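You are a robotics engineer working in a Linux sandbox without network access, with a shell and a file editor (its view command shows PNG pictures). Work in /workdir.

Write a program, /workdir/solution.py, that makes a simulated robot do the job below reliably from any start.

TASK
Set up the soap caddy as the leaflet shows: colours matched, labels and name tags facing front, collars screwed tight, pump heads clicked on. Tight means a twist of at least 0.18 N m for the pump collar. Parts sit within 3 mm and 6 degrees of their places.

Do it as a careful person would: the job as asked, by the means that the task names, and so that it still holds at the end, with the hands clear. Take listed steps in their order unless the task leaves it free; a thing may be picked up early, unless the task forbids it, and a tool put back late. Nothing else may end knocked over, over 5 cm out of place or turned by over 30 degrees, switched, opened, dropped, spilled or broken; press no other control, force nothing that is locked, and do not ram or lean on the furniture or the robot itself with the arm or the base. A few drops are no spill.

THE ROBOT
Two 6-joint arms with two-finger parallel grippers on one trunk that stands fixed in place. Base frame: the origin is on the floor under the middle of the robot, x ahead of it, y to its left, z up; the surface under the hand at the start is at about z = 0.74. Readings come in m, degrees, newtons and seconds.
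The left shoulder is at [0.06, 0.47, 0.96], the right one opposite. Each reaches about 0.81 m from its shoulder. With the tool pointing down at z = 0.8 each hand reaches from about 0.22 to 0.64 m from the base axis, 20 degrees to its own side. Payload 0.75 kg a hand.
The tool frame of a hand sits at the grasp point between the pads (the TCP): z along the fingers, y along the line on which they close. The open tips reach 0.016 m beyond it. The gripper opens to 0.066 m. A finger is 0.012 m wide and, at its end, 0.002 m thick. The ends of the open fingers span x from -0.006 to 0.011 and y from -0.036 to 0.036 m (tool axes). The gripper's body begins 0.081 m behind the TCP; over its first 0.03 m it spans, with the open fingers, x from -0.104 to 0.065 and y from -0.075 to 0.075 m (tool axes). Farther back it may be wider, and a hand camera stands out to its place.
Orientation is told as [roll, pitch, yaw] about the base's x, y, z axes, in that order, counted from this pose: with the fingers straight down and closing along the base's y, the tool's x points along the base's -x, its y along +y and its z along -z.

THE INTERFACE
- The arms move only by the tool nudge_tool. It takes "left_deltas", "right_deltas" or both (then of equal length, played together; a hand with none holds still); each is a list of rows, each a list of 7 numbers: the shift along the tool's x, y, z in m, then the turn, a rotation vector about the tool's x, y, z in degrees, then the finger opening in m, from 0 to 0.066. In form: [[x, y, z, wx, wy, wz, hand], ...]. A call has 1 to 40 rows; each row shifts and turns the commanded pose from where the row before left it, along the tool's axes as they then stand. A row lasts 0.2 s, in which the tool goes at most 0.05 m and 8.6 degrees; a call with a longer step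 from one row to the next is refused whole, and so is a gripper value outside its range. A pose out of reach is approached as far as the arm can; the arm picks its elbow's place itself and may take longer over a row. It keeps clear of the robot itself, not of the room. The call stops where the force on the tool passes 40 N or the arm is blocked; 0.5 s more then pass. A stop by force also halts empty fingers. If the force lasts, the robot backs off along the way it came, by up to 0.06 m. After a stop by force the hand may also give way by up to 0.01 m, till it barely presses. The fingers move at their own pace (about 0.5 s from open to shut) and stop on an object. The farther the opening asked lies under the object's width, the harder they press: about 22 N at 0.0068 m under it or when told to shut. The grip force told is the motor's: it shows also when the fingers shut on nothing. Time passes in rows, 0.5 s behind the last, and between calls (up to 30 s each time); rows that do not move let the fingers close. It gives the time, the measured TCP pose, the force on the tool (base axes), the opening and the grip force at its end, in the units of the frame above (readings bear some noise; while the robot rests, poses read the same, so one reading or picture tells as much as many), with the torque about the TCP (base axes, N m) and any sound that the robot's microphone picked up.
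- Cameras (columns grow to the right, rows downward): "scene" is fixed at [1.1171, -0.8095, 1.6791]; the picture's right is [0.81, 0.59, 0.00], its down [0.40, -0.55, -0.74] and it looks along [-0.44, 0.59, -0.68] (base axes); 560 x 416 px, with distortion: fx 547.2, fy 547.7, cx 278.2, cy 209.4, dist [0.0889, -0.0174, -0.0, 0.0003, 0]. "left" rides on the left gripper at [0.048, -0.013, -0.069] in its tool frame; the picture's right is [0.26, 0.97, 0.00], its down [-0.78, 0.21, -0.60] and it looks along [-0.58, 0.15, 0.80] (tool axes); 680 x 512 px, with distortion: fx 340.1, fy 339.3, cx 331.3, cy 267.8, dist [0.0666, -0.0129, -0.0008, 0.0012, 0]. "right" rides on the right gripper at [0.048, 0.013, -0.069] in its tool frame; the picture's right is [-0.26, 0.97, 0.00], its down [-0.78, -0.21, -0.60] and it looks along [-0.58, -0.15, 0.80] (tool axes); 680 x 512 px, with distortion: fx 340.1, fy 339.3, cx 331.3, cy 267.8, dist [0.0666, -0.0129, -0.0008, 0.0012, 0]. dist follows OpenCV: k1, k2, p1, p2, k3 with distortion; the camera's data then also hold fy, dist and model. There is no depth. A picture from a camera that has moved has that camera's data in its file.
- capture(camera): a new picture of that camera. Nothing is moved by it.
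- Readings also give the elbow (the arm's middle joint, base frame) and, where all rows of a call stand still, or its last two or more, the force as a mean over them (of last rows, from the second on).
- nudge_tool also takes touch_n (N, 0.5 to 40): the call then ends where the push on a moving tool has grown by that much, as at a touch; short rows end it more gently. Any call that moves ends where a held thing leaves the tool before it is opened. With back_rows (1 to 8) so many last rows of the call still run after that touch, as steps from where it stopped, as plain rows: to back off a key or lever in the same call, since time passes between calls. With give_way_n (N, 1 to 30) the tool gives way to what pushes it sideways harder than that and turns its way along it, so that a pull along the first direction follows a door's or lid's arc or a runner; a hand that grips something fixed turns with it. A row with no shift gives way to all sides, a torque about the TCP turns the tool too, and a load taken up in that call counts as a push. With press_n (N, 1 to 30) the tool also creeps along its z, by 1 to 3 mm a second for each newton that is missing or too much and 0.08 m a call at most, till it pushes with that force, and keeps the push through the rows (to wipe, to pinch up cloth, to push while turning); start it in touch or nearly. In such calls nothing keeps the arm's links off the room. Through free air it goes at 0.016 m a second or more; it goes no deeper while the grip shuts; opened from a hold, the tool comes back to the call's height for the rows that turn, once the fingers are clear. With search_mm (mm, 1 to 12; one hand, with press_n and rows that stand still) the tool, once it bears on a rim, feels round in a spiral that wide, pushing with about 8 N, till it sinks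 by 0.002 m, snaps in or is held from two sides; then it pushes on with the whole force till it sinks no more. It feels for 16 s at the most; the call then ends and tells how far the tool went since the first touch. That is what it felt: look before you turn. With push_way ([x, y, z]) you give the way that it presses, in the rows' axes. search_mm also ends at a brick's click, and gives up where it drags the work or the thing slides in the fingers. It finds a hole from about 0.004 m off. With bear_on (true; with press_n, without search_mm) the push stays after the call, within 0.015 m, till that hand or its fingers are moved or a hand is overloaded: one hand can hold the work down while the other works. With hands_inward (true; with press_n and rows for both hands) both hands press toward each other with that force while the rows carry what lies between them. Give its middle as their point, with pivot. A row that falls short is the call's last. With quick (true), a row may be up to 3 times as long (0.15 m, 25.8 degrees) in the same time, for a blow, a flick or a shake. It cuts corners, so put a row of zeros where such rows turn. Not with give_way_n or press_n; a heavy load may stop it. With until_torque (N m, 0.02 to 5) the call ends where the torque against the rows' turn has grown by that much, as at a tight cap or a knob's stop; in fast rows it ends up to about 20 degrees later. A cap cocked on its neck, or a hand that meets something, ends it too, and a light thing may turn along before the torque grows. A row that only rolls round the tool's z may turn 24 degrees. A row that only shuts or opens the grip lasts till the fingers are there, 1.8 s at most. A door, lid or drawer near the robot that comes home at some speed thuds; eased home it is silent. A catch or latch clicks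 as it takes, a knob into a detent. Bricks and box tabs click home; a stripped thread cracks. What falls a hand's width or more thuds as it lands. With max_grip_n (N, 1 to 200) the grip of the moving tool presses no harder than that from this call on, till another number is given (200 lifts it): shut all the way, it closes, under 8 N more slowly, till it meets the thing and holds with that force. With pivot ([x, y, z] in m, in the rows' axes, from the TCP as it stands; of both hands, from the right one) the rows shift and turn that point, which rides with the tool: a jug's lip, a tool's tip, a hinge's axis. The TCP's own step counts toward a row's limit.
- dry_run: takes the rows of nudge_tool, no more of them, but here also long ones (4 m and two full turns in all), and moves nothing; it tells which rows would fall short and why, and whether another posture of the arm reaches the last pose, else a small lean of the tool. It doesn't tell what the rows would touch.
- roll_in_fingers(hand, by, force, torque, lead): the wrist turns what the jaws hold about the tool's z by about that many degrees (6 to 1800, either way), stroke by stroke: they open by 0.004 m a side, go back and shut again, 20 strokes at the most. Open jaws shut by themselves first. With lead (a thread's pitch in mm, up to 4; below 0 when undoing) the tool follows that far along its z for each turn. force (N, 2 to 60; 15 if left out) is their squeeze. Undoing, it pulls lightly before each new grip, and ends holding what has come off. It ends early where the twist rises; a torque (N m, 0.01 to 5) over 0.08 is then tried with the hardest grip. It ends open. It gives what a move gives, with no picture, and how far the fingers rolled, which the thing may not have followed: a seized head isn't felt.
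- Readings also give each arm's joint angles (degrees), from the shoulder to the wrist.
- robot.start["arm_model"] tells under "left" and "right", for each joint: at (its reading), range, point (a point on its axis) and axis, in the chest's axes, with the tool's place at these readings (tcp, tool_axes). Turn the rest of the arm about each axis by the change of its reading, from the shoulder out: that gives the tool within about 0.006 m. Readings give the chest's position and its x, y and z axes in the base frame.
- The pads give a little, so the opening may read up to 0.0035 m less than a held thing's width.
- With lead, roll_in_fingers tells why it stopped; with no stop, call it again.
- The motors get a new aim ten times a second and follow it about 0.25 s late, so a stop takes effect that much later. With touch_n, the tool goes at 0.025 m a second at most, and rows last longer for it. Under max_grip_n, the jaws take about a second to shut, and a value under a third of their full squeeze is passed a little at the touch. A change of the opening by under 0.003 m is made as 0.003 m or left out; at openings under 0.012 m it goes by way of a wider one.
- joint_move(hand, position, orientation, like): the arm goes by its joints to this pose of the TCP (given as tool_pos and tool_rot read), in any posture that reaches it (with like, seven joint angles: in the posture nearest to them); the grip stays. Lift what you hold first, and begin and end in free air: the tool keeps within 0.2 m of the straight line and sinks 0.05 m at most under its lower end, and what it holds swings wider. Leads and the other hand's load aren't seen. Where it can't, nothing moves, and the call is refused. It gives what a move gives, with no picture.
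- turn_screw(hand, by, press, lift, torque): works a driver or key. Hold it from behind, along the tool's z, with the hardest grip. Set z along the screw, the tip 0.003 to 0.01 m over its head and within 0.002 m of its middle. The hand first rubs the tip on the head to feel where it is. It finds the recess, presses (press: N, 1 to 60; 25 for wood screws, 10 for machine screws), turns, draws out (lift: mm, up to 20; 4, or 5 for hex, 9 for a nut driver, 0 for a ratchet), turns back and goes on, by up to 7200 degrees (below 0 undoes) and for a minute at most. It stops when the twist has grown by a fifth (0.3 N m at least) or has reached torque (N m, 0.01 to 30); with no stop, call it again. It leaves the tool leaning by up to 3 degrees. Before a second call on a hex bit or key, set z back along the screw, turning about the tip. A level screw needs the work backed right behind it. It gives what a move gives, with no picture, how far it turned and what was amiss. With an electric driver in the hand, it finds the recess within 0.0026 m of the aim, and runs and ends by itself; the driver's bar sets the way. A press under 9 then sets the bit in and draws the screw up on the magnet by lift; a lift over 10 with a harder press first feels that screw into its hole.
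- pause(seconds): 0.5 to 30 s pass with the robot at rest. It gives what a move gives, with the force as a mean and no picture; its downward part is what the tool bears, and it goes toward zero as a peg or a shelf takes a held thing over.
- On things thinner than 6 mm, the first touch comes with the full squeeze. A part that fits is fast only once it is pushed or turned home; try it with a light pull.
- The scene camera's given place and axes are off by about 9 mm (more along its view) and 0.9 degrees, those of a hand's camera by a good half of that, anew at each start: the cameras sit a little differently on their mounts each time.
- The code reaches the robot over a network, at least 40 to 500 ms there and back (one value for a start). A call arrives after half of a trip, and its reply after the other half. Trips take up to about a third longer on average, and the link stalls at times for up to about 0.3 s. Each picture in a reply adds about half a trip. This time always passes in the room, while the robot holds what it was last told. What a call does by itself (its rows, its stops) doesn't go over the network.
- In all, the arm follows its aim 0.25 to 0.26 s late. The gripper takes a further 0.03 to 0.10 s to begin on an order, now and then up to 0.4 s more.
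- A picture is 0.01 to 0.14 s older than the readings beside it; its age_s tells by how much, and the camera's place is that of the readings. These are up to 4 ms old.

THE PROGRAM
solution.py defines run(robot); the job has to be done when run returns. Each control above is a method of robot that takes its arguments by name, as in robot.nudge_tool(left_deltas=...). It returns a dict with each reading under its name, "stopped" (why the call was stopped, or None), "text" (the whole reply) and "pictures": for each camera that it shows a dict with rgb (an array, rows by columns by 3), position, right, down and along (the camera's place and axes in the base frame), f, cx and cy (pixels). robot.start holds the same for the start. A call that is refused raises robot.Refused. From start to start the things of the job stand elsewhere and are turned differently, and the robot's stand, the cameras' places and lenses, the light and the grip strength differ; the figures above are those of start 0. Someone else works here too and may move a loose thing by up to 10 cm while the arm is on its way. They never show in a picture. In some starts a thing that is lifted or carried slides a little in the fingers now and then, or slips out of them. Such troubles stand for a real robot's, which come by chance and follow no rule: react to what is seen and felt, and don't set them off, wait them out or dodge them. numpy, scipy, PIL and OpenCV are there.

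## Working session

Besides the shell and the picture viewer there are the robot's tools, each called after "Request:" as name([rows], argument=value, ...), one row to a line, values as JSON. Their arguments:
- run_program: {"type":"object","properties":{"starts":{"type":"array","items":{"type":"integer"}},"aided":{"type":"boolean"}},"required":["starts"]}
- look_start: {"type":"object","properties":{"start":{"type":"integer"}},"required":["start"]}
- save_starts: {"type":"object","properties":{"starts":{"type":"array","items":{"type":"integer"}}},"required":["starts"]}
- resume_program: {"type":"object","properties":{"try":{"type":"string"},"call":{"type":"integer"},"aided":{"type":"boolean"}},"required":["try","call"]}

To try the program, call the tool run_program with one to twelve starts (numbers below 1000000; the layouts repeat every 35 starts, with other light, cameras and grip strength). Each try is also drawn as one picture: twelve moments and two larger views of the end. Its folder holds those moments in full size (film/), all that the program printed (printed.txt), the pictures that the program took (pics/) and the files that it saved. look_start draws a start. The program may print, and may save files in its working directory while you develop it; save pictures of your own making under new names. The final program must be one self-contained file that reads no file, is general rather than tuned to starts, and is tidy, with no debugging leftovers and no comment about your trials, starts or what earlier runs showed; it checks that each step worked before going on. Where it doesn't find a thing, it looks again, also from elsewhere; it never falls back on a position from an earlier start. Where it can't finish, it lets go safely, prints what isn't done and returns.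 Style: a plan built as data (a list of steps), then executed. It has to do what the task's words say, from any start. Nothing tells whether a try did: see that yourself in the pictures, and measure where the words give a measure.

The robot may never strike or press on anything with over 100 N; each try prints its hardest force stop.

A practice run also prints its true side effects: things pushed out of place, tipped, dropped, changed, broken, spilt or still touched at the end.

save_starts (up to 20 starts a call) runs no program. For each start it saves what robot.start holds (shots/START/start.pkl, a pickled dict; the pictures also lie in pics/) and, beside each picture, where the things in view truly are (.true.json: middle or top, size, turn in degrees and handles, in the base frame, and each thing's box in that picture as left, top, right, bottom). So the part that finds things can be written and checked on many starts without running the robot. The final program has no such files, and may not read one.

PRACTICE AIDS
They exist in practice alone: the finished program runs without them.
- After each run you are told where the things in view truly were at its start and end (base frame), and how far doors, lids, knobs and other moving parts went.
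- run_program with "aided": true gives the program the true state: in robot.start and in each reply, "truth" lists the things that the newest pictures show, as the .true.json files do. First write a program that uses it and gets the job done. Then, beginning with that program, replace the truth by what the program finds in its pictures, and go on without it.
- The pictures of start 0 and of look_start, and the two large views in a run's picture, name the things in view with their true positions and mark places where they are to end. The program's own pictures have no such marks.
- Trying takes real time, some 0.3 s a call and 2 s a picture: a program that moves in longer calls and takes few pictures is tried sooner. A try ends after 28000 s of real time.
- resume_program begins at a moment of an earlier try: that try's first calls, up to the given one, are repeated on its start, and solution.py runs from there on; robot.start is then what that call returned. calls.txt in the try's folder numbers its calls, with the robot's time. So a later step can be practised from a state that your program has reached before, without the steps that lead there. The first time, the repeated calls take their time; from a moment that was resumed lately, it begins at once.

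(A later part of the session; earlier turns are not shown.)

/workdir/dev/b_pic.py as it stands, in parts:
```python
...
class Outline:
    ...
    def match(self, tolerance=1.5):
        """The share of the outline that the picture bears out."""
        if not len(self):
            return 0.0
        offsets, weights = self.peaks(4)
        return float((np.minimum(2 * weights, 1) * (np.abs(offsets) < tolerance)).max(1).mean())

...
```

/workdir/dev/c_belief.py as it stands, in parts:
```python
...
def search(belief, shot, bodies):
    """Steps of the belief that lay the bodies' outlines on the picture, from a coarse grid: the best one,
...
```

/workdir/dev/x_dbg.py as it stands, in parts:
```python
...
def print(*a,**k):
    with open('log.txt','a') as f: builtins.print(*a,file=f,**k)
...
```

```bash
cd /workdir && grep -a "TROUBLE\|FAILED" runs/074_start*/log.txt | cut -c10-200; grep -a "confirm\|== tap" runs/074_start*/log.txt | grep -av "STEP" | awk '/== tap/{print prev; print; t=1; next} t{print; t=0} {prev=$0}' | cut -c10-260
```

```text
start301/log.txt:TROUBLE see that the teal lock clip sits right : the teal clip does not sit as it should 816
start302/log.txt:TROUBLE put a collar on the teal bottle : the collar is not where it was 519
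start302/log.txt:TROUBLE screw the orange bottle's collar tight : the collar is not where it was 700
start302/log.txt:TROUBLE screw the orange bottle's collar tight : the collar is not where it was 710
start302/log.txt:TROUBLE put a collar on the purple bottle : the collar is not where it was 766
start302/log.txt:FAILED Could not put a collar on the purple bottle: not found: collar.
start302/log.txt:FAILED Not done: put a collar on the purple bottle; screw the purple bottle's collar tight; slide the purple lock clip on; slide the orange lock clip on; slide the teal lock 
start304/log.txt:TROUBLE see that the purple bottle's head faces front : the head does not sit as it should 948
start306/log.txt:TROUBLE click a head onto the teal bottle : the head is not where it was 788
start307/log.txt:TROUBLE screw the orange bottle's collar tight : the collar is not where it was 519
start307/log.txt:TROUBLE screw the orange bottle's collar tight : the collar is not where it was 529
start308/log.txt:TROUBLE put a collar on the teal bottle : the collar is not where it was 471
start308/log.txt:TROUBLE see that the purple bottle's head faces front : the head does not sit as it should 1162
start309/log.txt:TROUBLE screw the orange bottle's collar tight : the left arm was held up: stopped in row 27 (left hand): the held thing left the tool; the commanded pose is now the measured
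start309/log.txt:TROUBLE screw the orange bottle's collar tight : the collar is not where it was 608
start309/log.txt:TROUBLE screw the orange bottle's collar tight : the collar is not where it was 616
start309/log.txt:TROUBLE put a collar on the purple bottle : the collar is not where it was 672
start309/log.txt:TROUBLE screw the purple bottle's collar tight : the collar is not where it was 684
start309/log.txt:TROUBLE screw the purple bottle's collar tight : the collar is not tight 700
start309/log.txt:TROUBLE screw the purple bottle's collar tight : the collar is not tight 712
start309/log.txt:TROUBLE screw the purple bottle's collar tight : the collar is not tight 732
start309/log.txt:TROUBLE screw the purple bottle's collar tight : the collar is not tight 744
start309/log.txt:FAILED Could not screw the purple bottle's collar tight: the collar is not tight.
start309/log.txt:FAILED Not done: screw the purple bottle's collar tight; slide the purple lock clip on; slide the orange lock clip on; slide the teal lock clip on; see that the teal lock cli
start310/log.txt:TROUBLE see that the orange bottle's head faces front : the head does not sit as it should 1109
start300/log.txt:   confirm purple clip [ 0.02 -0.28  0.    0.01  0.01 -6.07] truth-belief [ 0.27  0.01 -0.54] FINE B(-48.3,42.9) c(0.3,-0.4,124 y-5) TRUE c(0,1,2d) c(0,0,-1d) c(0,-0,-5d) h(-0,0,-1d) h(2,1,0d)
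start300/log.txt:== tap purple clip [0. 1. 0.] 0.4 left lean 31 az 218 down w0 cost 1.23
start300/log.txt:   confirm purple clip [-0.11  0.08 -0.    0.    0.   -0.58] truth-belief [ 0.39  0.03 -0.55] FINE B(-48.3,42.9) c(0.3,0.0,124 y0) TRUE c(0,1,2d) c(0,0,-1d) c(0,0,0d) h(-0,0,-1d) h(2,1,0d)
start303/log.txt:   confirm orange clip [ -0.93   0.17  -0.     0.02  -0.01 -16.08] truth-belief [ 0.12 -0.33 -0.34] FINE B(-54.6,36.0) c(-1.3,0.2,124 y-16) h(-0.3,0.2,138 y2) TRUE c(2,0,2d) c(-1,0,-16d) c(-1,-1,0d) h(1,1,0d) h(-0,0,2d)
start303/log.txt:== tap orange clip [0. 1. 0.] 0.4 right lean 23 az 227 down w0 cost 0.51
start303/log.txt:   confirm orange clip [-0.84  0.32  0.   -0.   -0.01 -9.73] truth-belief [ 0.72 -0.2  -0.34] FINE B(-54.6,36.0) c(-0.5,0.7,124 y-12) h(-0.3,0.2,138 y2) TRUE c(2,0,2d) c(-0,1,-12d) c(-1,-1,0d) h(1,1,0d) h(-0,0,2d)
start303/log.txt:   confirm orange clip [-0.84  0.32  0.   -0.   -0.01 -9.73] truth-belief [ 0.72 -0.2  -0.34] FINE B(-54.6,36.0) c(-0.5,0.7,124 y-12) h(-0.3,0.2,138 y2) TRUE c(2,0,2d) c(-0,1,-12d) c(-1,-1,0d) h(1,1,0d) h(-0,0,2d)
start303/log.txt:== tap orange clip [0. 1. 0.] 0.8 right lean 23 az 233 down w0 cost 0.49
start303/log.txt:   confirm orange clip [-0.58  0.27  0.   -0.   -0.   -0.05] truth-belief [ 0.29 -0.28 -0.33] FINE B(-54.6,36.0) c(-0.7,0.6,124 y-2) h(-0.3,0.2,138 y2) TRUE c(2,0,2d) c(-1,1,-2d) c(-1,-1,0d) h(1,0,1d) h(-0,0,2d)
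start304/log.txt:   confirm teal clip [-0.03  0.33 -0.01 -0.03 -0.03 10.14] truth-belief [-0.15 -0.44 -0.01] FINE B(-60.0,-91.8) c(-0.6,-0.0,124 y11) h(-0.3,0.5,138 y0 t1) TRUE c(-1,-0,11d) c(0,0,0d) c(0,0,0d) h(-0,0,0d) h(1,-1,0d)
start304/log.txt:== tap teal clip [ 0. -1.  0.] 0.4 right lean 33 az 147 down w0 cost 1.13
start304/log.txt:   confirm teal clip [-0.99  0.16  0.   -0.02 -0.03  9.02] truth-belief [ 0.76 -0.24 -0.13] FINE B(-60.0,-91.8) c(-0.6,-0.0,124 y11) h(-0.3,0.5,138 y0 t1) TRUE c(-1,-0,11d) c(0,0,0d) c(0,0,0d) h(-0,0,0d) h(1,-1,0d)
start304/log.txt:   confirm teal clip [-0.99  0.16  0.   -0.02 -0.03  9.02] truth-belief [ 0.76 -0.24 -0.13] FINE B(-60.0,-91.8) c(-0.6,-0.0,124 y11) h(-0.3,0.5,138 y0 t1) TRUE c(-1,-0,11d) c(0,0,0d) c(0,0,0d) h(-0,0,0d) h(1,-1,0d)
start304/log.txt:== tap teal clip [ 0. -1.  0.] 0.8 right lean 31 az 144 down w0 cost 1.26
start304/log.txt:   confirm teal clip [-0.93  0.18  0.   -0.03 -0.04  9.04] truth-belief [ 0.85 -0.23 -0.18] FINE B(-60.0,-91.8) c(-0.6,-0.0,124 y11) h(-0.3,0.5,138 y0 t1) TRUE c(-1,-0,11d) c(0,0,0d) c(0,0,0d) h(-0,0,0d) h(1,-1,0d)
start304/log.txt:   confirm teal clip [-0.93  0.18  0.   -0.03 -0.04  9.04] truth-belief [ 0.85 -0.23 -0.18] FINE B(-60.0,-91.8) c(-0.6,-0.0,124 y11) h(-0.3,0.5,138 y0 t1) TRUE c(-1,-0,11d) c(0,0,0d) c(0,0,0d) h(-0,0,0d) h(1,-1,0d)
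start304/log.txt:== tap teal clip [ 0. -1.  0.] 1.2000000000000002 right lean 31 az 144 down w0 cost 1.27
start304/log.txt:   confirm teal clip [-0.69  0.29  0.   -0.01 -0.01  3.45] truth-belief [ 0.61  0.31 -0.22] FINE B(-60.0,-91.8) c(-0.7,0.8,124 y4) h(-0.3,0.5,138 y0 t1) TRUE c(-1,1,4d) c(0,0,0d) c(0,0,0d) h(-0,0,0d) h(1,-1,0d)
```

```bash
cd /workdir && for s in 302 309 307; do echo "=== $s"; awk '/^STEP 18 /{p=1} /^STEP 19 /{p=0} p' runs/074_start$s/log.txt | cut -c1-330 | grep -av "^      hit" | head -60; done
```

```text
=== 302
STEP 18 screw the orange bottle's collar tight call 653 t 1424.7 cpu 295
   stroke left 37 0.0
   look 232 sighted tool [-0.07  0.16  0.29  0.03  0.02  0.03] l caddy:0.84 0.3s
   look 233 sighted tool [ 0.11  0.01 -0.35  0.02 -0.03  0.04] l caddy:0.84 0.3s
   look 234 sighted tool [-0.02 -0.05  0.11 -0.   -0.    0.04] l caddy:0.85 0.3s
   look 235 sighted tool [ 0.13 -0.04 -0.05 -0.02 -0.01  0.06] l caddy:0.85 0.3s
   look 236 sighted tool [ 0.35 -0.1  -0.21 -0.02 -0.09  0.01] l caddy:0.85 0.3s
   look 237 sighted tool [-0.1  -0.09 -0.08 -0.04  0.07  0.02] l caddy:0.87 0.2s
   look 238 sighted tool [ 0.07 -0.05 -0.08 -0.02  0.01 -0.01] l caddy:0.87 0.3s
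   look 239 sighted tool [ 2.5  -3.11  1.26 -0.77 -0.77 -0.3 ] l tray:0.02 pump:0.31 pump:0.16 caddy:0.08 orange bottle:0.31 purple bottle:0.16 orange tag:0.12 purple tag:0.34 collar:0.25 0.5s
TROUBLE screw the orange bottle's collar tight : the collar is not where it was 700
   review collar
   look 240 locate tool [ 0.74 -0.92  1.83 -0.22 -0.27  0.14] l tray:0.17 pump:0.11 pump:0.17 caddy:0.15 purple bottle:0.17 teal tag:0.35 orange tag:0.18 collar:0.37 0.6s
   look 241 locate tool [ 0.52  0.17 -0.26  0.   -0.11  0.07] l pump:0.05 pump:0.29 caddy:0.21 teal bottle:0.19 purple bottle:0.29 0.5s
   stroke left 37 0.0
   look 242 sighted tool [ 1.87 -2.8   1.17 -0.7  -0.63 -0.28] l tray:0.38 pump:0.27 pump:0.33 caddy:0.14 orange bottle:0.37 purple bottle:0.33 orange tag:0.02 purple tag:0.04 head:0.36 collar:0.37 0.6s
TROUBLE screw the orange bottle's collar tight : the collar is not where it was 710
   review orange tag
   look 243 locate tool [ 0.43 -0.34  1.39 -0.05 -0.01  0.19] l tray:0.12 pump:0.19 pump:0.36 pump:0.19 caddy:0.24 orange bottle:0.38 purple bottle:0.19 teal tag:0.47 orange tag:0.14 purple tag:0.20 collar:0.38 0.5s
   look 244 locate tool [ 0.32  0.27 -0.33 -0.03 -0.01  0.09] l pump:0.37 pump:0.16 caddy:0.14 teal bottle:0.35 purple bottle:0.16 teal tag:0.29 purple tag:0.36 collar:0.35 0.8s
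   review purple tag
   look 245 locate tool [-0.29 -0.08 -0.4  -0.03  0.07  0.  ] l leaflet:0.47 pump:0.36 pump:0.29 caddy:0.14 teal bottle:0.43 purple bottle:0.29 teal tag:0.40 purple tag:0.28 0.6s
   look 246 locate tool [ 0.18  0.05  0.34  0.14 -0.01  0.09] l pump:0.29 pump:0.38 caddy:0.15 purple bottle:0.38 teal tag:0.30 orange tag:0.47 purple tag:0.28 0.7s
   look 247 locate tool [-0.18  0.07 -0.08  0.    0.11 -0.01] r pump:0.09 pump:0.26 caddy:0.15 teal bottle:0.29 purple bottle:0.26 teal tag:0.29 collar:0.29 0.7s
   stroke left 37 0.0
   look 248 sighted tool [-0.07  0.21 -0.57  0.06  0.02 -0.01] l pump:0.11 pump:0.20 pump:0.30 caddy:0.17 teal bottle:0.20 purple bottle:0.30 collar:0.17 0.6s
   look 249 sighted tool [-0.1   0.12 -0.28  0.02  0.02  0.01] l pump:0.43 pump:0.06 caddy:0.16 teal bottle:0.22 purple bottle:0.18 collar:0.11 0.6s
   look 250 sighted tool [ 0.04  0.14 -0.41  0.03  0.   -0.02] l pump:0.26 pump:0.40 caddy:0.15 teal bottle:0.18 purple bottle:0.40 collar:0.18 0.5s
   tightened True 1 [0.46] [  8.42   3.1  108.56   3.24  -0.89 119.78] truth-belief [-0.02  0.52 -0.97]
SAVED s19 call 735
=== 309
STEP 18 screw the orange bottle's collar tight call 555 t 1119.2 cpu 203
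   stroke left 37 0.0
   look 197 sighted tool [ 0.05 -0.09  0.1  -0.02 -0.02 -0.01] l caddy:0.89 0.3s
   look 198 sighted tool [-0.1   0.33 -0.73  0.09  0.05  0.02] l tray:0.15 caddy:0.91 0.6s
   look 199 sighted tool [ 0.03 -0.15  0.72 -0.04 -0.06  0.07] l tray:0.08 caddy:0.87 0.6s
   look 200 sighted tool [ 0.03  0.09  0.35 -0.01 -0.    0.09] l tray:0.05 caddy:0.86 0.6s
   look 201 sighted tool [ 0.15 -0.1   0.21 -0.03 -0.04  0.08] l tray:0.08 pump:0.49 caddy:0.86 0.5s
   look 202 sighted tool [-0.16 -0.09  0.17 -0.01  0.02  0.01] l tray:0.07 caddy:0.86 0.7s
   look 203 sighted tool [ 0.12 -0.05  0.31  0.01 -0.07 -0.02] l tray:0.00 caddy:0.91 0.7s
      ! 1255.8 ['stopped in row 27 (left hand): the held thing left the tool; the commanded pose is now the measured one']
TROUBLE screw the orange bottle's collar tight : the left arm was held up: stopped in row 27 (left hand): the held thing left the tool; the commanded pose is now the measured one 602
   stroke left 37 0.0
   look 204 sighted tool [ 0.65 -1.44  1.82 -0.39 -0.25  0.08] l pump:0.36 caddy:0.05 purple bottle:0.36 orange tag:0.10 purple tag:0.13 collar:0.18 0.5s
TROUBLE screw the orange bottle's collar tight : the collar is not where it was 608
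   review collar
   look 205 locate tool [ 0.35 -0.8   1.97 -0.19 -0.19 -0.01] l pump:0.26 pump:0.31 pump:0.39 caddy:0.14 orange bottle:0.31 purple bottle:0.39 teal tag:0.25 orange tag:0.16 purple tag:0.12 collar:0.16 0.6s
   look 206 locate tool [-0.16 -1.91 -0.12 -0.28 -0.08 -0.23] l tray:0.38 pump:0.22 pump:0.40 pump:0.21 caddy:0.15 purple bottle:0.21 teal tag:0.32 purple tag:0.37 orange clip:0.15 purple clip:0.12 0.6s
   stroke left 37 0.0
   look 207 sighted tool [ 0.4  -1.67  2.32 -0.34 -0.3  -0.04] l pump:0.44 pump:0.38 caddy:0.10 orange bottle:0.50 purple bottle:0.38 orange tag:0.11 purple tag:0.08 collar:0.50 0.5s
TROUBLE screw the orange bottle's collar tight : the collar is not where it was 616
   review orange tag
   look 208 locate tool [-0.07 -1.26 -0.45 -0.11  0.01  0.19] l caddy:0.15 purple bottle:0.16 teal tag:0.39 orange tag:0.09 purple tag:0.06 0.4s
   look 209 locate tool [ 0.27  0.18 -0.54  0.08 -0.06  0.  ] l pump:0.25 pump:0.12 caddy:0.15 teal bottle:0.36 purple bottle:0.12 teal tag:0.47 purple tag:0.22 collar:0.34 0.7s
   review purple tag
   look 210 locate tool [-0.98  0.52 -0.09  0.1   0.25 -0.15] l caddy:0.12 purple bottle:0.23 purple tag:0.10 0.3s
   look 211 locate tool [ 0.42  0.51  1.26  0.1  -0.11 -0.13] l tray:0.00 pump:0.20 caddy:0.16 teal bottle:0.47 purple bottle:0.20 teal tag:0.34 purple tag:0.28 0.7s
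   look 212 locate tool [ 0.06 -0.26 -0.37 -0.01  0.05 -0.01] r tray:0.22 pump:0.19 caddy:0.17 teal bottle:0.34 purple bottle:0.19 teal tag:0.46 collar:0.31 0.6s
   stroke left 37 0.0
   look 213 sighted tool [-0.02 -1.3   1.45 -0.25 -0.12 -0.02] l pump:0.16 caddy:0.10 purple bottle:0.16 0.6s
   look 214 sighted tool [ 0.87 -0.69  0.31 -0.12 -0.2   0.  ] l tray:0.07 pump:0.28 pump:0.23 caddy:0.13 purple bottle:0.23 0.5s
   look 215 sighted tool [ 0.39  0.29  0.28  0.04 -0.08  0.07] l pump:0.21 pump:0.33 caddy:0.07 teal bottle:0.26 purple bottle:0.33 0.5s
   tightened True -5 [0.29 0.23 0.09 0.13 0.34] [  6.68   0.83 109.93  -0.13   0.81 119.72] truth-belief [ 0.26  1.08 -2.44]
SAVED s19 call 645
=== 307
STEP 18 screw the orange bottle's collar tight call 469 t 952.2 cpu 185
   stroke left 28 24.0
   look 171 sighted tool [ 0.16  0.03 -0.07 -0.02 -0.08  0.07] l pump:0.36 pump:0.30 caddy:0.92 0.8s
   look 172 sighted tool [-0.11 -0.31 -0.28 -0.1   0.05 -0.01] l pump:0.44 caddy:0.87 0.6s
   look 173 sighted tool [-0.17 -0.24 -0.08 -0.05 -0.05  0.02] l caddy:0.86 0.5s
   look 174 sighted tool [-0.09 -0.3  -0.23 -0.09 -0.06  0.1 ] l caddy:0.84 0.5s
   look 175 sighted tool [-0.33 -0.3   0.25 -0.06 -0.03  0.06] l caddy:0.82 0.7s
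   look 176 sighted tool [-0.01 -0.63 -0.37 -0.11 -0.14  0.06] l pump:0.17 caddy:0.81 0.7s
   look 177 sighted tool [-0.09 -0.29 -0.35 -0.04 -0.07  0.09] l caddy:0.80 0.5s
   look 178 sighted tool [ 0.13 -0.16 -0.17 -0.03 -0.03 -0.04] l caddy:0.88 collar:0.41 0.7s
TROUBLE screw the orange bottle's collar tight : the collar is not where it was 519
   review collar
   look 179 locate tool [-0.18 -0.8  -0.03 -0.27  0.09 -0.01] l tray:0.40 caddy:0.85 0.6s
   stroke left 28 24.0
   look 180 sighted tool [ 0.1  -0.02 -0.08  0.01 -0.05  0.02] l pump:0.36 caddy:0.94 collar:0.36 0.6s
   look 181 sighted tool [ 0.03 -0.29 -0.19 -0.07 -0.01 -0.01] l caddy:0.89 collar:0.24 0.5s
TROUBLE screw the orange bottle's collar tight : the collar is not where it was 529
   review collar
   look 182 locate tool [ 0.02 -0.54 -0.31 -0.08 -0.04 -0.04] l caddy:0.86 0.4s
   stroke left 28 24.0
   look 183 sighted tool [ 0.26 -0.   -0.03  0.05 -0.1  -0.03] l pump:0.26 caddy:0.94 collar:0.42 0.8s
   look 184 sighted tool [-0.23 -0.54 -0.12 -0.13  0.04 -0.02] l caddy:0.87 collar:0.38 0.7s
   look 185 sighted tool [-0.12 -0.13  0.22 -0.03  0.02 -0.02] l caddy:0.84 0.3s
   tightened True -21 [ 0.05 -0.03 -0.02 -0.07 -0.02 -0.04 -0.03 -0.09 -0.04 -0.06 -0.03 -0.02  0.01 -0.05  0.02 -0.02 -0.01 -0.04  0.04 -0.06  0.05  0.14  0.27] [ -0.56  -0.23 107.75   0.02   0.66  90.01] truth-belief [-0.27  0.25 -0.07]
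SAVED s19 call 566
```

```bash
cd /workdir && for f in runs/069_start*/log.txt runs/074_start*/log.txt; do awk -v f=${f:5:12} '/^STEP (15|17|19) /{p=1} /^STEP 21 /{p=0} p&&/seated/{s=$0; sub(/.*seated/,"",s); sub(/\].*/,"]",s); se=s} p&&/   stroke/{st=$2" "$3" "$4} p&&/tightened/{t=$0; sub(/.*tightened /,"",t); sub(/ \[.*/,"",t); print f, se, st, t}' $f; done | cut -c1-120
```

```text
069_start221  [-0.17  0.24  0.46 -0.15  0.34  0.  ] right 34 24.0 True -13
069_start221  [ 0.1  -0.14  1.24  1.46  1.96 -0.01] left 33 18.0 True -5
069_start221  [-0.15 -0.39  1.87  0.1   3.27 -0.03] left 37 8.537736562175269e-07 True 5
069_start224  [-0.33  0.27 -0.15  0.6   0.48 -0.01] right 37 6.0 True -17
069_start224  [-0.17 -0.1   1.11  0.35 -0.4  -0.  ] right 29 30.0 True -5
069_start224  [ 0.08  0.1   0.27 -1.48  0.03 -0.01] left 37 11.999999999999972 True -9
069_start226  [-0.14  0.61 -0.14  0.55  0.55 -0.  ] right 37 11.999999999999972 True -16
069_start226  [-0.56  0.46  0.13  0.08  0.11 -0.  ] right 26 30.0 True -12
069_start226  [ 0.02 -0.15 -0.01 -0.38 -0.85  0.  ] left 35 11.999999999999972 True 0
069_start228  [-0.55  0.21  0.18  0.01 -0.05 -0.  ] right 37 6.0 True -10
069_start228  [-0.72 -0.17 -0.34  0.37 -0.39  0.01] left 29 30.0 True -21
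069_start228  [ 0.29  0.03  0.72  0.26  0.3  -0.  ] left 37 6.0 True 1
069_start229  [-0.37  0.23  0.02  0.12 -0.08  0.  ] right 22 36.0 True -17
069_start229  [-0.21  0.24  0.04 -0.09  0.18  0.  ] left 28 24.0 True -13
069_start229  [ 0.14  0.3   1.08 -0.56 -0.87 -0.01] left 37 6.0 True -2
069_start230  [-0.47  0.48 -0.04 -0.04 -0.02  0.  ] right 37 11.999999999999972 True -16
069_start230  [-0.5   0.32 -0.33  0.21 -0.03 -0.  ] left 27 30.0 True -17
069_start230  [ 0.31  0.02  0.82  0.12 -0.5   0.01] left 37 11.999999999999972 True -1
069_start233  [-0.    0.5  -0.44  0.22  0.61  0.01] right 37 8.537736562175269e-07 True -16
069_start233  [ 0.06  0.66  0.14 -1.11  0.4   0.  ] right 30 18.0 True -18
069_start233  [-0.36  0.12  0.15  3.13  3.29 -0.02] left 31 24.0 True -8
069_start235  [ 0.09  0.33 -0.09 -3.28 -1.65 -0.04] right 37 11.999999999999972 True -15
069_start235  [-0.15  0.03  1.37 -0.97  0.02  0.  ] left 25 30.0 True -24
069_start235  [-0.02 -0.04  2.92 -0.65  2.5   0.  ] left 37 11.999999999999972 True 8
069_start236  [-0.17  0.28 -0.36  0.33  0.41 -0.  ] right 37 11.999999999999972 True -18
069_start236  [-0.33  0.06  0.1   0.04  0.23  0.  ] left 25 30.0 True -11
069_start236  [ 0.27 -0.2   1.77  1.05  3.97 -0.01] left 37 11.999999999999972 True -2
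069_start237  [-0.19  0.07  2.45  0.18 -0.1  -0.  ] right 26 24.0 True 11
069_start237  [-0.08 -0.02  1.48  1.62  1.55 -0.  ] left 37 11.999999999999972 True -3
069_start237  [ 0.01 -0.14 -0.06  2.11  2.27 -0.01] left 37 0.0 True 0
069_start239  [-0.01 -0.15  1.33  0.52 -0.88  0.01] left 34 18.0 True -1
069_start239  [ 0.05 -0.02  1.43  2.55  1.73 -0.  ] left 37 0.0 True 10
069_start239  [-0.05  0.37 -0.35 -0.34  1.01  0.02] left 37 0.0 True -10
069_start242  [-0.26  0.26  0.35  0.54  0.43 -0.  ] left 27 30.0 True -8
069_start242  [-0.34 -0.2   1.19  2.57  1.19 -0.03] left 37 6.0 True -14
069_start242  [ 0.04 -0.    1.05  2.43  2.22 -0.  ] left 37 0.0 True 7
074_start300  [-0.35  0.18 -0.18  0.22  0.05 -0.01] right 34 18.0 True -13
074_start300  [-0.31  0.12 -0.22  0.43  0.07 -0.  ] left 26 30.0 True -14
074_start300  [ 0.19 -0.26  1.3   0.75 -0.4   0.01] left 37 11.999999999999972 True 5
074_start301  [ 0.17  0.24 -0.51 -2.39 -2.04 -0.01] right 37 6.0 True -23
074_start301  [-0.16  0.51 -0.44 -0.45  0.3   0.01] right 27 24.0 True -13
074_start301  [ 0.25 -0.03  0.85 -0.69  2.81 -0.01] left 31 24.0 True -17
074_start302  [-0.17  0.16  0.21 -0.11  0.2   0.  ] left 37 11.999999999999972 True -6
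074_start302  [ 0.27 -0.2   0.78  2.28  2.34 -0.  ] left 37 0.0 True 1
074_start303  [-0.02  0.51 -0.58  0.17  0.32 -0.  ] right 37 0.0 True -15
074_start303  [-0.33 -0.02 -0.28  0.2   0.04 -0.  ] right 32 24.0 True -16
074_start303  [-0.2   0.2   0.28  0.81  0.52 -0.  ] left 32 24.0 True -9
074_start304  [-0.12  0.28  0.15 -0.12  0.61  0.01] right 37 6.0 True -13
074_start304  [-0.32 -0.02  0.62  0.49 -0.1  -0.  ] left 31 24.0 True -7
074_start304  [ 0.13  0.02  2.08 -0.9   3.49  0.02] left 37 6.0 True 2
074_start305  [-0.13  0.42 -0.01  0.2   0.36 -0.01] right 37 11.999999999999972 True -17
074_start305  [ 0.07  0.07 -0.25  0.09  0.61  0.  ] right 26 30.0 True -6
074_start305  [-0.02  0.07  0.24 -0.95 -0.08 -0.01] left 37 11.999999999999972 True 0
074_start306  [-0.18  0.29  1.26 -3.14 -1.31 -0.  ] right 37 11.999999999999972 True -4
074_start306  [ 0.13 -0.15  2.11  1.41  2.85 -0.01] left 27 30.0 True -10
074_start306  [0.16 0.07 1.25 1.64 2.25 0.02] left 37 6.0 True -13
074_start307  [-0.14  0.26  0.78 -1.91 -0.64 -0.  ] right 35 11.999999999999972 True -1
074_start307  [-0.68 -0.18 -0.17  0.49 -0.54  0.01] left 28 24.0 True -21
074_start307  [ 0.1   0.22  0.54 -0.59 -1.1  -0.01] left 37 6.0 True -8
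074_start308  [-0.36 -0.01  0.12 -0.35  0.62  0.  ] left 33 18.0 True -8
074_start308  [ 0.31 -0.    1.47 -0.16  3.43  0.01] left 37 8.537736562175269e-07 True 11
074_start308  [-0.04  0.07  0.76 -1.57 -3.92 -0.  ] left 37 0.0 True -22
074_start309  [ 0.08 -0.05  1.19  2.48  2.13 -0.  ] left 33 18.0 True -12
074_start309  [ 0.11 -0.08  1.36 -0.91  1.28 -0.  ] left 37 0.0 True -5
074_start309  [ 0.11 -0.08  1.36 -0.91  1.28 -0.  ] left 37 0.0 False 277
074_start309  [ 0.11 -0.08  1.36 -0.91  1.28 -0.  ] left 37 0.0 False 277
074_start309  [ 0.11 -0.08  1.36 -0.91  1.28 -0.  ] left 37 0.0 False 241
074_start309  [ 0.11 -0.08  1.36 -0.91  1.28 -0.  ] left 37 0.0 False 241
074_start310  [ 0.1  -0.12  1.92  0.84 -1.76  0.01] left 37 6.0 True 9
074_start310  [-0.27  0.18 -0.62 -0.46 -1.45 -0.03] left 37 0.0 True 10
074_start310  [ 0.18  0.25  0.22 -0.44  1.39  0.01] left 37 0.0 True 1
074_start311  [-0.19  0.76 -0.07  0.58  0.78  0.01] right 28 30.0 True -19
074_start311  [-0.22  0.4  -0.29 -0.02  0.27  0.  ] left 18 30.0 True -21
074_start311  [ 0.24 -0.26  0.39  0.74  1.23 -0.01] left 30 24.0 True -4
```

```bash
cd /workdir && for s in 302 309; do echo "=== $s"; awk '/^STEP 15 /{p=1} /^STEP 18 /{p=0} p' runs/074_start$s/log.txt | cut -c1-260 | grep -av "^      hit\|survey" | grep -av "sighted.*caddy" | head -60; done
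```

```text
=== 302
STEP 15 put a collar on the teal bottle call 516 t 1137.0 cpu 280
== collar left lean 12 az 345 up w31.0 cost 0.09 [-48.45 -71.88 123.72] passes 0
TROUBLE put a collar on the teal bottle : the collar is not where it was 519
   review collar
   look 194 locate tool [ 0.4   1.05 -0.13  0.15 -0.12  0.03] l collar:0.05 0.3s
   look 195 locate tool [-0.57 -0.15  0.18 -0.01  0.09 -0.1 ] l caddy:0.53 collar:0.00 0.2s
== collar left lean 12 az 15 down w31.0 cost 0.16 [-48.05 -71.78 123.84] passes 0
   look 204 grasp tool [-0.43 -0.04 -0.07 -0.04  0.14 -0.02] l leaflet:0.45 0.1s
   look 205 held [np.float64(0.97), np.float64(0.93), np.float64(0.89), np.float64(0.96)] [-0.14 -0.07 -0.24 -0.12  0.14  0.26]
   look 207 held2 [np.float64(0.85), np.float64(0.81), np.float64(0.76), np.float64(0.84)] [-0.25 -0.04 -0.1  -0.19 -0.09  0.33]
   look 208 line_up tool [ 0.1  -0.09 -0.31 -0.04  0.    0.02] l caddy:0.87 collar:0.96 0.3s
      own [-0.97  0.21 40.87  0.17  0.49  0.58] [-0.14 -0.07 -0.26 -0.17  0.06  0.25] truth-belief [ 0.56 -0.35 -0.65]
   look 209 line_up tool [-0.19 -0.05 -0.27 -0.04  0.07  0.06] r caddy:0.71 collar:0.77 0.3s
      obs [-0.29 -0.5  40.24 -0.66  0.23  0.57] [-1.   -0.12  0.52  0.26 -0.69  0.24] truth-belief [-0.06  0.28 -0.03]
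   look 211 held2 [np.float64(0.96), np.float64(0.82), np.float64(0.82), np.float64(0.96)] [-0.13 -0.05 -0.19 -0.22  0.34  0.05]
      home [-0.44 -0.29  0.07  0.75  0.55  0.31] t=1219.1 F=[-2.   1.6  8.9] M=[-0.08 -0.03 -0.01] w=30.0/30.1 truth-belief [ 0.17 -0.66  0.16]
   seated [-0.17  0.16  0.21 -0.11  0.2   0.  ] truth-belief [-0.23 -0.56 -0.1 ] 559 
SAVED s16 call 559
STEP 16 screw the teal bottle's collar tight call 559 t 1224.8 cpu 287
   stroke left 37 11.999999999999972
   tightened True -6 [ 0.05  0.01 -0.04  0.04  0.04  0.05  0.01  0.05  0.07  0.03  0.12  0.05  0.09  0.02  0.08  0.09  0.09  0.09  0.15  0.    0.2   0.35] [ -0.34  -0.08 108.     0.12   1.07 120.  ] truth-belief [ 0.55  1.42 -0.31]
SAVED s17 call 624
STEP 17 put a collar on the orange bottle call 624 t 1379.2 cpu 291
== collar left lean 0 az 220 down w31.0 cost 0.01 [-49.69  -0.32 124.12] passes 0
   look 221 sighted tool [ 0.08 -0.25 -0.01 -0.08 -0.02  0.03] l  0.1s
   look 222 sighted tool [-0.02 -0.05  0.06  0.    0.01 -0.02] l  0.1s
   look 223 grasp tool [ 0.02 -0.05  0.18 -0.01  0.02  0.02] l  0.1s
   look 224 held [np.float64(0.88), np.float64(0.84), np.float64(0.75), np.float64(0.87)] [-0.14 -0.03 -0.54  0.05  0.73 -0.  ]
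   look 226 held2 [np.float64(0.9), np.float64(0.88), np.float64(0.83), np.float64(0.89)] [-0.34 -0.14 -0.54  0.5   0.39 -0.18]
   look 227 line_up tool [-0.   -0.02  0.09  0.01 -0.   -0.01] l caddy:0.81 collar:0.87 0.3s
      own [-1.17 -0.01 41.13  0.17  0.09 -0.07] [-0.26 -0.26 -0.8   0.62  0.37 -0.28] truth-belief [-0.15  1.43 -1.32]
   look 228 line_up tool [-0.13 -0.08 -0.35 -0.01  0.02  0.11] r caddy:0.88 collar:0.87 0.3s
      obs [-1.22 -0.35 39.79 -0.58  0.41 -0.4 ] [ 0.03 -0.16  0.49  0.11  1.01  0.04] truth-belief [-0.15  1.63 -0.03]
   look 230 held2 [np.float64(0.81), np.float64(0.78), np.float64(0.74), np.float64(0.79)] [-0.35 -0.28 -0.49  0.62  1.29 -0.26]
      home [-0.38  0.09 -0.26 -0.26 -0.68  0.02] t=1418.8 F=[0.1 1.6 3. ] M=[-0.08 -0.05  0.04] w=29.6/29.1 truth-belief [ 0.28  1.16 -0.02]
   seated [ 0.27 -0.2   0.78  2.28  2.34 -0.  ] truth-belief [-0.04  1.49 -1.04] 653 
SAVED s18 call 653
=== 309
STEP 15 put a collar on the teal bottle call 434 t 886.6 cpu 191
== collar left lean 12 az 345 up w31.0 cost 0.09 [ -48.51 -107.56  123.7 ] passes 0
   look 167 sighted tool [ 0.22  0.32 -0.34  0.05 -0.14 -0.06] l  0.2s
   look 168 sighted tool [-0.05  0.1  -0.    0.05 -0.01 -0.06] l  0.1s
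   look 169 grasp tool [-0.09  0.09 -0.05  0.02 -0.    0.03] l  0.1s
   look 170 held [np.float64(0.78), np.float64(0.76), np.float64(0.73), np.float64(0.78)] [ 0.09  0.16 -0.5  -0.13  0.22 -0.21]
   look 172 held2 [np.float64(0.86), np.float64(0.81), np.float64(0.74), np.float64(0.84)] [ 0.08  0.22 -0.29 -0.52  0.62  0.05]
   look 173 line_up tool [ 0.1  -0.03 -0.25 -0.   -0.03 -0.05] l caddy:0.80 collar:0.81 0.2s
      own [ 1.31 -0.85 43.99 -0.22 -0.12 -0.25] [ 0.09  0.2  -0.35 -0.62  0.61  0.33] truth-belief [0.3  0.35 0.28]
   look 174 line_up tool [ 0.03 -0.15 -0.34 -0.03 -0.02  0.  ] r caddy:0.89 collar:0.83 0.3s
      obs [ 1.45 -1.32 43.46 -1.42 -0.22 -0.31] [ 0.46  0.25  0.24 -0.81  1.79  0.33] truth-belief [0.28 1.68 0.81]
   look 176 held2 [np.float64(0.95), np.float64(0.92), np.float64(0.88), np.float64(0.86)] [ 0.21  0.26  0.18 -0.4   2.6  -0.28]
      home [-0.45 -0.94 -0.51 -0.85 -0.5   0.8 ] t=928.9 F=[ 1.9 -3.1 12.8] M=[ 0.    0.24 -0.01] w=29.8/33.1 truth-belief [0.43 0.54 0.8 ]
   seated [ 0.08 -0.05  1.19  2.48  2.13 -0.  ] truth-belief [-0.37  1.25 -0.86] 463 
SAVED s16 call 463
STEP 16 screw the teal bottle's collar tight call 463 t 934.5 cpu 195
   stroke left 33 18.0
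   tightened True -12 [-0.02  0.05  0.11  0.01  0.1   0.02  0.03  0.03  0.01 -0.02 -0.02  0.02  0.    0.03  0.04 -0.04 -0.02 -0.01  0.03  0.04  0.01  0.04  0.   -0.03  0.07  0.13  0.23  0.41] [ -0.18  -0.3  106.62   0.66   0.8  120.  ] truth-belief [0.35 1.17 
SAVED s17 call 526
STEP 17 put a collar on the orange bottle call 526 t 1076.8 cpu 198
== collar left lean 0 az 182 down w31.0 cost 0.01 [-53.24 -37.03 124.18] passes 0
   look 186 sighted tool [ 0.39  0.64 -0.34  0.06 -0.06 -0.11] l  0.1s
   look 187 sighted tool [ 0.16 -0.11 -0.   -0.03  0.01 -0.04] l  0.1s
   look 188 grasp tool [0.06 0.15 0.27 0.01 0.03 0.06] l  0.2s
   look 189 held [np.float64(0.87), np.float64(0.84), np.float64(0.8), np.float64(0.86)] [ 0.06  0.12 -1.08 -0.06  1.02 -0.25]
   look 191 held2 [np.float64(0.8), np.float64(0.76), np.float64(0.73), np.float64(0.79)] [-0.12  0.02 -0.88  0.17  0.9  -0.42]
   look 192 line_up tool [-0.11  0.03  0.35  0.02 -0.02 -0.01] l caddy:0.88 collar:0.88 0.3s
      own [-1.03 -2.69 46.5  -0.24 -0.22 -0.27] [-0.05 -0.04 -1.14  0.23  0.8  -0.38] truth-belief [ 0.94  0.9  -0.71]
   look 193 line_up tool [ 0.09 -0.1  -0.29  0.02 -0.01  0.03] r caddy:0.91 collar:0.87 0.4s
      obs [-0.97 -3.11 44.93 -0.8  -0.63 -0.32] [ 0.37  0.01  0.37  0.48  1.45 -0.33] truth-belief [0.95 1.22 0.84]
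   look 195 held2 [np.float64(0.83), np.float64(0.68), np.float64(0.65), np.float64(0.75)] [ 0.12 -0.1  -0.85  0.83  2.36 -0.16]
      home [-0.03  1.   -0.15 -0.79 -0.53 -0.16] t=1113.9 F=[-0.9  1.3  4. ] M=[ 0.01 -0.02 -0.01] w=29.8/32.7 truth-belief [ 0.23  0.97 -0.09]
   seated [ 0.11 -0.08  1.36 -0.91  1.28 -0.  ] truth-belief [-0.08  0.91 -1.6 ] 555 
SAVED s18 call 555
```

```bash
cd /workdir && sed -n '655,702p' runs/074_start302/calls.txt | cut -c1-200; cat dev/c_belief.py
```

```text
655 1431.9 s nudge_tool
656 1432.1 s capture
657 1434.6 s nudge_tool
658 1434.8 s capture
659 1436.3 s nudge_tool
660 1445.0 s nudge_tool
661 1445.9 s joint_move
662 1447.9 s nudge_tool
663 1456.6 s nudge_tool
664 1457.7 s nudge_tool
665 1457.9 s capture
666 1459.9 s nudge_tool
667 1468.6 s nudge_tool
668 1469.5 s joint_move
669 1471.0 s nudge_tool
670 1479.8 s nudge_tool
671 1481.1 s nudge_tool
672 1481.3 s capture
673 1482.8 s nudge_tool
674 1491.5 s nudge_tool
675 1492.4 s joint_move
676 1493.5 s nudge_tool
677 1502.2 s nudge_tool
678 1503.6 s nudge_tool
679 1503.8 s capture
680 1505.3 s nudge_tool
681 1514.0 s nudge_tool
682 1514.9 s joint_move
683 1516.1 s nudge_tool
684 1524.8 s nudge_tool
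685 1526.1 s nudge_tool
686 1526.3 s capture
687 1527.8 s nudge_tool
688 1536.5 s nudge_tool
689 1537.4 s nudge_tool
690 1538.3 s joint_move
691 1539.2 s nudge_tool
692 1547.9 s nudge_tool
693 1549.2 s nudge_tool
694 1549.4 s capture
695 1551.6 s nudge_tool
696 1556.9 s nudge_tool
697 1557.9 s joint_move
698 1559.4 s nudge_tool
699 1565.1 s nudge_tool
700 1565.3 s capture
701 1566.8 s joint_move
702 1568.1 s nudge_tool


# ---------------------------------------------------------------------- what is known, and how well

SCREEN_MARGINS = {"caddy": -2.0, "tray": None, "holder": None}


class Belief:
    """The bodies whose poses are estimated, and the joint covariance of their errors."""

    def __init__(self):
        self.bodies, self.doubt = [], np.zeros((0, 0))

    def add(self, body, doubt):
        body.span = slice(len(self.doubt), len(self.doubt) + len(doubt))
        self.bodies.append(body)
        self.doubt = block_diag(self.doubt, doubt)

    def drop_from(self, body):
        """Forget a body and all that were added after it."""
        self.bodies, self.doubt = self.bodies[:self.bodies.index(body)], self.doubt[:body.span.start, :body.span.start]

    def keep(self):
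        return self.doubt.copy(), [dict(vars(body)) for body in self.bodies]

    def restore(self, kept):
        self.doubt = kept[0].copy()
        for body, state in zip(self.bodies, kept[1]):
            vars(body).update(state)

    def correct(self, step):
        for body in self.bodies:
            if step[body.span].any():
                body.correct(step[body.span])

    def rewrite(self, span, rows, noise):
        """Make a part of the errors a linear mix of all of them, plus fresh noise."""
        cross = rows @ self.doubt
        self.doubt[span], self.doubt[:, span] = cross, cross.T
        self.doubt[span, span] = cross @ rows.T + noise

    def measure(self, rows, misses, noise):
        """Take in measurements that are linear in the errors."""
        cross = self.doubt @ rows.T
        gain = np.linalg.solve(rows @ cross + noise, cross.T).T
        self.correct(gain @ misses)
        self.doubt -= gain @ cross.T
        self.doubt = (self.doubt + self.doubt.T) / 2


class Body:
    """Something with an estimated pose in the frame of its parent, or of the world if it has none."""

    def __init__(self, belief, parent, local, doubt, shape=None, tone=None):
        self.belief, self.parent, self.local, self.shape, self.tone = belief, parent, local, shape, tone
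        belief.add(self, doubt)

    @property
    def frame(self):
        return self.parent.frame @ self.local if self.parent else self.local

    def correct(self, step):
        self.local = shifted(self.local, step)

    def own_rows(self):
        return np.eye(6)

    def rows(self, point):
        """How the belief's errors shift a point of this body, and turn the body, in the world's axes."""
        rows = self.parent.rows(point) if self.parent else np.zeros((6, len(self.belief.doubt)))
        axes = np.kron(np.eye(2), self.parent.frame[:3, :3]) if self.parent else np.eye(6)
        rows[:, self.span] += lever(self.frame[:3, 3], point) @ axes @ self.own_rows()
        return rows

    def rows_against(self, other, point=None):
        """The same for the motion against another body or the world, in that body's axes."""
        point = self.frame[:3, 3] if point is None else point
        if other is None:
            return self.rows(point)
        return np.kron(np.eye(2), other.frame[:3, :3].T) @ (self.rows(point) - other.rows(point))

    def doubt_against(self, other):
        """How far, as a standard deviation, the body's outskirts may be off."""
        rows = self.rows_against(other, carry(self.frame, self.shape.middle))
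        rows[3:] *= 0.6 * self.shape.radius
        return np.sqrt(np.abs(np.linalg.eigvalsh(rows @ self.belief.doubt @ rows.T)[-1]))

    def attach(self, parent):
        """Let the body ride on another from now on, where it is."""
        self.belief.rewrite(self.span, self.rows_against(parent), 0.0)
        self.parent, self.local = parent, inverse(parent.frame) @ self.frame if parent else self.frame

    def put(self, parent, local, doubt):
        """Forget what was known of the body and start again."""
        self.parent, self.local = parent, local
        self.belief.rewrite(self.span, np.zeros((6, len(self.belief.doubt))), doubt)

    def loosen(self, doubt, centre=None):
        """The body may have moved about a point of its own: the doubt is in its parent's axes."""
        arm = np.eye(6) if centre is None else lever(carry(self.local, centre), self.local[:3, 3])
        self.belief.doubt[self.span, self.span] += arm @ doubt @ arm.T

    def rides_on(self, other):
        return self.parent is not None and (self.parent is other or self.parent.rides_on(other))


class Shot:
    """A view and the body of its camera; and the hands (with margins) and things that may hide others in it."""

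    def __init__(self, view, camera, hands=(), things=()):
        self.view, self.camera, self.hands, self.things = view, camera, hands, things

    def frozen(self):
        """The same shot with its camera and the hands left where they are now, to use when the arms have moved."""
        belief = self.camera.belief
        camera = Body(belief, self.camera, np.eye(4), spread(0, 0))
        camera.attach(None)
        hands = [(Body(belief, camera, inverse(camera.frame) @ hand.frame, np.zeros((0, 0)), hand.shape), margin)
                 for hand, margin in self.hands]
        return Shot(self.view, camera, hands, self.things)

    def screens(self, body):
        """The shapes that may hide a body, with their frames as the camera has them, and their margins."""
        back = inverse(self.camera.frame)
        others = [*self.hands, *[(thing, SCREEN_MARGINS.get(thing.kind, 0.4)) for thing in self.things if not thing.lost]]
        return [(other.shape, back @ other.frame, margin) for other, margin in others
                if other is not body and margin is not None]

    def may_show(self, body):
        middle = carry(inverse(self.camera.frame) @ body.frame, body.shape.middle)
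        half_view = self.view.size / 2 / self.view.focal
        return (np.abs(middle[:2]) - 1.1 * half_view * middle[2] < 1.5 * body.shape.radius).all()

    def outline(self, body, spacing=4.0):
        return Outline(self.view, body.shape, body.tone, inverse(self.camera.frame) @ body.frame, self.screens(body), spacing)

    def whole_outline(self, body, frame, spacing=4.0):
        """The outline of a body at a pose, also where it is hidden or beyond the picture's border."""
        return Outline(self.view, body.shape, body.tone, inverse(self.camera.frame) @ frame, (), spacing, -1e4)

    def share_shown(self, body):
        return len(self.outline(body)) / max(len(self.whole_outline(body, body.frame)), 1)

    def outlines(self, bodies, spacing):
        """The outlines that show, and how the belief's errors move their bodies before the camera."""
        found = [(self.outline(body, spacing=spacing), body) for body in bodies]
        return [(outline, body.rows_against(self.camera)) for outline, body in found if len(outline) >= 4]


def pixel_modes(belief, outlines):
    """The ways in which the belief lets outlines move, largest first: their sizes in pixels, and for one
    standard deviation of each the shifts of the pixels and the step of the belief."""
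    rows = np.vstack([moves for _, moves in outlines])
    cross = belief.doubt @ rows.T
    values, vectors = np.linalg.eigh(rows @ cross)
    values, vectors = values[values > 1e-10], vectors[:, values > 1e-10]
    root = vectors * np.sqrt(values)
    shifts = [outline.flow @ root[6 * k:6 * k + 6] for k, (outline, _) in enumerate(outlines)]
    flat = np.vstack(shifts).reshape(-1, len(values))
    powers, modes = np.linalg.eigh(2 * flat.T @ flat / len(flat))
    modes = modes[:, ::-1]
    return (np.sqrt(np.abs(powers[::-1])), [shift @ modes for shift in shifts],
            cross @ (vectors / np.sqrt(values)) @ modes)


def search(belief, shot, bodies):
    """Steps of the belief that lay the bodies' outlines on the picture, from a coarse grid: the best one,
    and if the grid is wide the next best peaks too. There are none if the doubt is too small to need them."""
    outlines = shot.outlines(bodies, 9.0 if len(bodies) > 1 else 5.0)
    sizes, shifts, steps = pixel_modes(belief, outlines) if outlines else (np.zeros(0), None, None)
    sizes = np.array([each for each, least in zip(sizes, (1.5, 1.5, 1.5, 4)) if each > least])
    if not len(sizes):
        return []
    pitch = max(3.0, (np.prod(6 * sizes) / (8000 if len(sizes) < 4 else 50000)) ** (1 / len(sizes)))
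    axes = [np.arange(-int(3 * s / pitch), int(3 * s / pitch) + 1) * pitch / s for s in sizes]
    grid = np.stack(np.meshgrid(*axes), -1).reshape(-1, len(sizes))
    grid = grid[(grid ** 2).sum(1) < 11]
    score = np.concatenate([sum(outline.scores(outline.pixels + np.einsum("nim,gm->gni", shift[..., :len(sizes)], part),
                                               2.0 if pitch < 5 else 3.0) for (outline, _), shift in zip(outlines, shifts))
                            for part in np.array_split(grid, len(grid) // 8000 + 1)])
    score, peaks = score * (1 - 0.015 * (grid ** 2).sum(1)), []
    while len(peaks) < min(len(grid) / 600, 8) and score.max() > -1:
        peaks.append(grid[score.argmax()])
        score[np.linalg.norm((grid - peaks[-1]) * sizes, axis=1) < 12] = -1
    return [steps[:, :len(sizes)] @ peak for peak in peaks]


def adjust(belief, shot, bodies, widths, start=None):
    """Correct the belief till the bodies' outlines lie on the picture's edges.

    widths: how far off an edge may be, in pixels, round by round; start: a first step to begin from.
    """
    moved = np.zeros(len(belief.doubt)) if start is None else start
    belief.correct(moved)
    for width in widths:
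        outlines = shot.outlines(bodies, 4.0 if width < 3 else 7.0)
        if not outlines:
            return
        peaks = [outline.peaks(int(2.5 * width + 2)) for outline, _ in outlines]
        rows = np.vstack([moves for _, moves in outlines])
        cross = belief.doubt @ rows.T
        prior, so_far = rows @ cross, rows @ moved
        step = np.zeros(len(rows))
        for _ in range(5):
            normals, pulls = [], []
            for (outline, _), (offsets, weights), own in zip(outlines, peaks, step.reshape(-1, 6)):
                miss = offsets - (outline.pull @ own)[:, None]
                share = weights * np.exp(-0.5 * (miss / width) ** 2)
                share /= (share.sum(1, keepdims=True) + 0.15) * 3 * width ** 2
                normals.append(outline.pull.T @ (outline.pull * share.sum(1)[:, None]))
                pulls.append(outline.pull.T @ (share * offsets).sum(1))
            normal = block_diag(*normals)
            force = np.linalg.solve(np.eye(len(rows)) + normal @ prior, np.concatenate(pulls) + normal @ so_far)
            step = prior @ force - so_far
        belief.correct(cross @ force - moved)
        moved = cross @ force
    belief.doubt -= cross @ np.linalg.solve(2 * np.eye(len(rows)) + normal @ prior, normal @ cross.T)
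    belief.doubt = (belief.doubt + belief.doubt.T) / 2


def settle(belief, shot, bodies):
    """Correct the belief by a picture of some bodies, from the start that ends best. Returns their matches."""
    kept, fits = belief.keep(), []
    for start in search(belief, shot, bodies) or [None]:
        belief.restore(kept)
        adjust(belief, shot, bodies, (2.5, 1.6, 1.2, 1) if start is None else (5, 3, 2, 1.4, 1), start)
        outlines = [shot.outline(body) for body in bodies]
        matches = [outline.match() for outline in outlines]
        fits.append((np.average(matches, weights=[len(each) + 1 for each in outlines]), matches, belief.keep()))
    _, matches, best = max(fits, key=lambda fit: fit[0])
    belief.restore(best)
    return dict(zip(bodies, matches))
```

```bash
cd /workdir && cat > tmp/ts.py <<'EOF'
import glob,re,numpy as np
for d in sorted(glob.glob('runs/069_start*')+glob.glob('runs/074_start*')):
    L=open(d+'/log.txt',errors='ignore').read().split('\n')
    C=[l.split() for l in open(d+'/calls.txt') if re.match(r'\d+ ',l)]; t={int(c[0]):float(c[1]) for c in C}; nm={int(c[0]):c[3] for c in C}
    idx=[(int(l.split()[1]),int(re.search(r'call (\d+)',l)[1]),i) for i,l in enumerate(L) if l.startswith('STEP')]
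    for (s,c0,i0),(s1,c1,i1) in zip(idx,idx[1:]):
        if s not in(16,18,20): continue
        T='\n'.join(L[i0:i1]); st=re.search(r'stroke (\w+) (\d+) ([\d.e-]+)',T); ti=re.search(r'tightened (\w+) (-?\d+)',T)
        if 'TROUBLE' in T or not ti: continue
        strokes=[]; k=c0+1
        while k<=c1:
            if nm[k]=='joint_move':
                j=k-1; ds=[]
                while nm[j-1]!='capture' and nm[j]=='nudge_tool': ds.append(t[j]-t[j-1]); j-=1
                strokes.append(ds[::-1])
            k+=1
        one=np.median([x for s_ in strokes for x in s_ if x<1.6] or [1.0]); full=int(st[2])-1
        per=(np.median([s_[0] for s_ in strokes[:3]])-one)/(full-1)
        n=[sum(1 if x<one+.35 else round(1+(x-one)/per) for x in s_) for s_ in strokes]
        tot=full*(len(n)-1)+n[-1]
        print(d[5:],st[1],full,round(float(st[3])),'total',tot,'left',ti[2],'N0',tot+int(ti[2]))
EOF
python3 tmp/ts.py | sort -k4,4n -k6,6n
```

```text
069_start233 right 36 0 total 182 left -16 N0 166
074_start303 right 36 0 total 183 left -15 N0 168
074_start310 left 36 0 total 183 left 1 N0 184
069_start237 left 36 0 total 185 left 0 N0 185
069_start239 left 36 0 total 186 left -10 N0 176
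074_start308 left 36 0 total 186 left -22 N0 164
069_start221 left 36 0 total 189 left 5 N0 194
074_start308 left 36 0 total 189 left 11 N0 200
074_start310 left 36 0 total 191 left 10 N0 201
069_start228 right 36 6 total 181 left -10 N0 171
069_start228 left 36 6 total 182 left 1 N0 183
074_start304 left 36 6 total 182 left 2 N0 184
074_start307 left 36 6 total 182 left -8 N0 174
069_start229 left 36 6 total 184 left -2 N0 182
069_start242 left 36 6 total 185 left -14 N0 171
069_start224 right 36 6 total 186 left -17 N0 169
074_start301 right 36 6 total 186 left -23 N0 163
074_start306 left 36 6 total 186 left -13 N0 173
074_start304 right 36 6 total 188 left -13 N0 175
074_start310 left 36 6 total 193 left 9 N0 202
069_start230 right 36 12 total 183 left -16 N0 167
074_start300 left 36 12 total 183 left 5 N0 188
074_start307 right 34 12 total 183 left -1 N0 182
069_start226 left 34 12 total 184 left 0 N0 184
069_start230 left 36 12 total 184 left -1 N0 183
069_start235 left 36 12 total 184 left 8 N0 192
069_start236 left 36 12 total 184 left -2 N0 182
069_start226 right 36 12 total 185 left -16 N0 169
069_start235 right 36 12 total 185 left -15 N0 170
069_start237 left 36 12 total 185 left -3 N0 182
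074_start305 left 36 12 total 185 left 0 N0 185
074_start306 right 36 12 total 185 left -4 N0 181
069_start224 left 36 12 total 186 left -9 N0 177
074_start302 left 36 12 total 186 left -6 N0 180
074_start305 right 36 12 total 186 left -17 N0 169
069_start236 right 36 12 total 187 left -18 N0 169
069_start221 left 32 18 total 186 left -5 N0 181
074_start300 right 33 18 total 186 left -13 N0 173
074_start308 left 32 18 total 186 left -8 N0 178
074_start309 left 32 18 total 186 left -12 N0 174
069_start233 right 29 18 total 189 left -18 N0 171
069_start239 left 33 18 total 191 left -1 N0 190
074_start303 right 31 24 total 183 left -16 N0 167
069_start237 right 25 24 total 184 left 11 N0 195
074_start301 left 30 24 total 184 left -17 N0 167
074_start301 right 26 24 total 184 left -13 N0 171
074_start303 left 31 24 total 185 left -9 N0 176
069_start229 left 27 24 total 186 left -13 N0 173
069_start233 left 30 24 total 186 left -8 N0 178
074_start311 left 29 24 total 186 left -4 N0 182
069_start221 right 33 24 total 187 left -13 N0 174
074_start304 left 30 24 total 189 left -7 N0 182
069_start224 right 28 30 total 184 left -5 N0 179
069_start242 left 26 30 total 184 left -8 N0 176
074_start305 right 25 30 total 184 left -6 N0 178
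069_start236 left 24 30 total 185 left -11 N0 174
074_start311 right 27 30 total 185 left -19 N0 166
069_start230 left 26 30 total 186 left -17 N0 169
074_start300 left 25 30 total 186 left -14 N0 172
069_start226 right 25 30 total 187 left -12 N0 175
074_start311 left 17 30 total 187 left -21 N0 166
069_start228 left 28 30 total 188 left -21 N0 167
069_start235 left 24 30 total 188 left -24 N0 164
074_start306 left 26 30 total 188 left -10 N0 178
069_start229 right 21 36 total 185 left -17 N0 168
```

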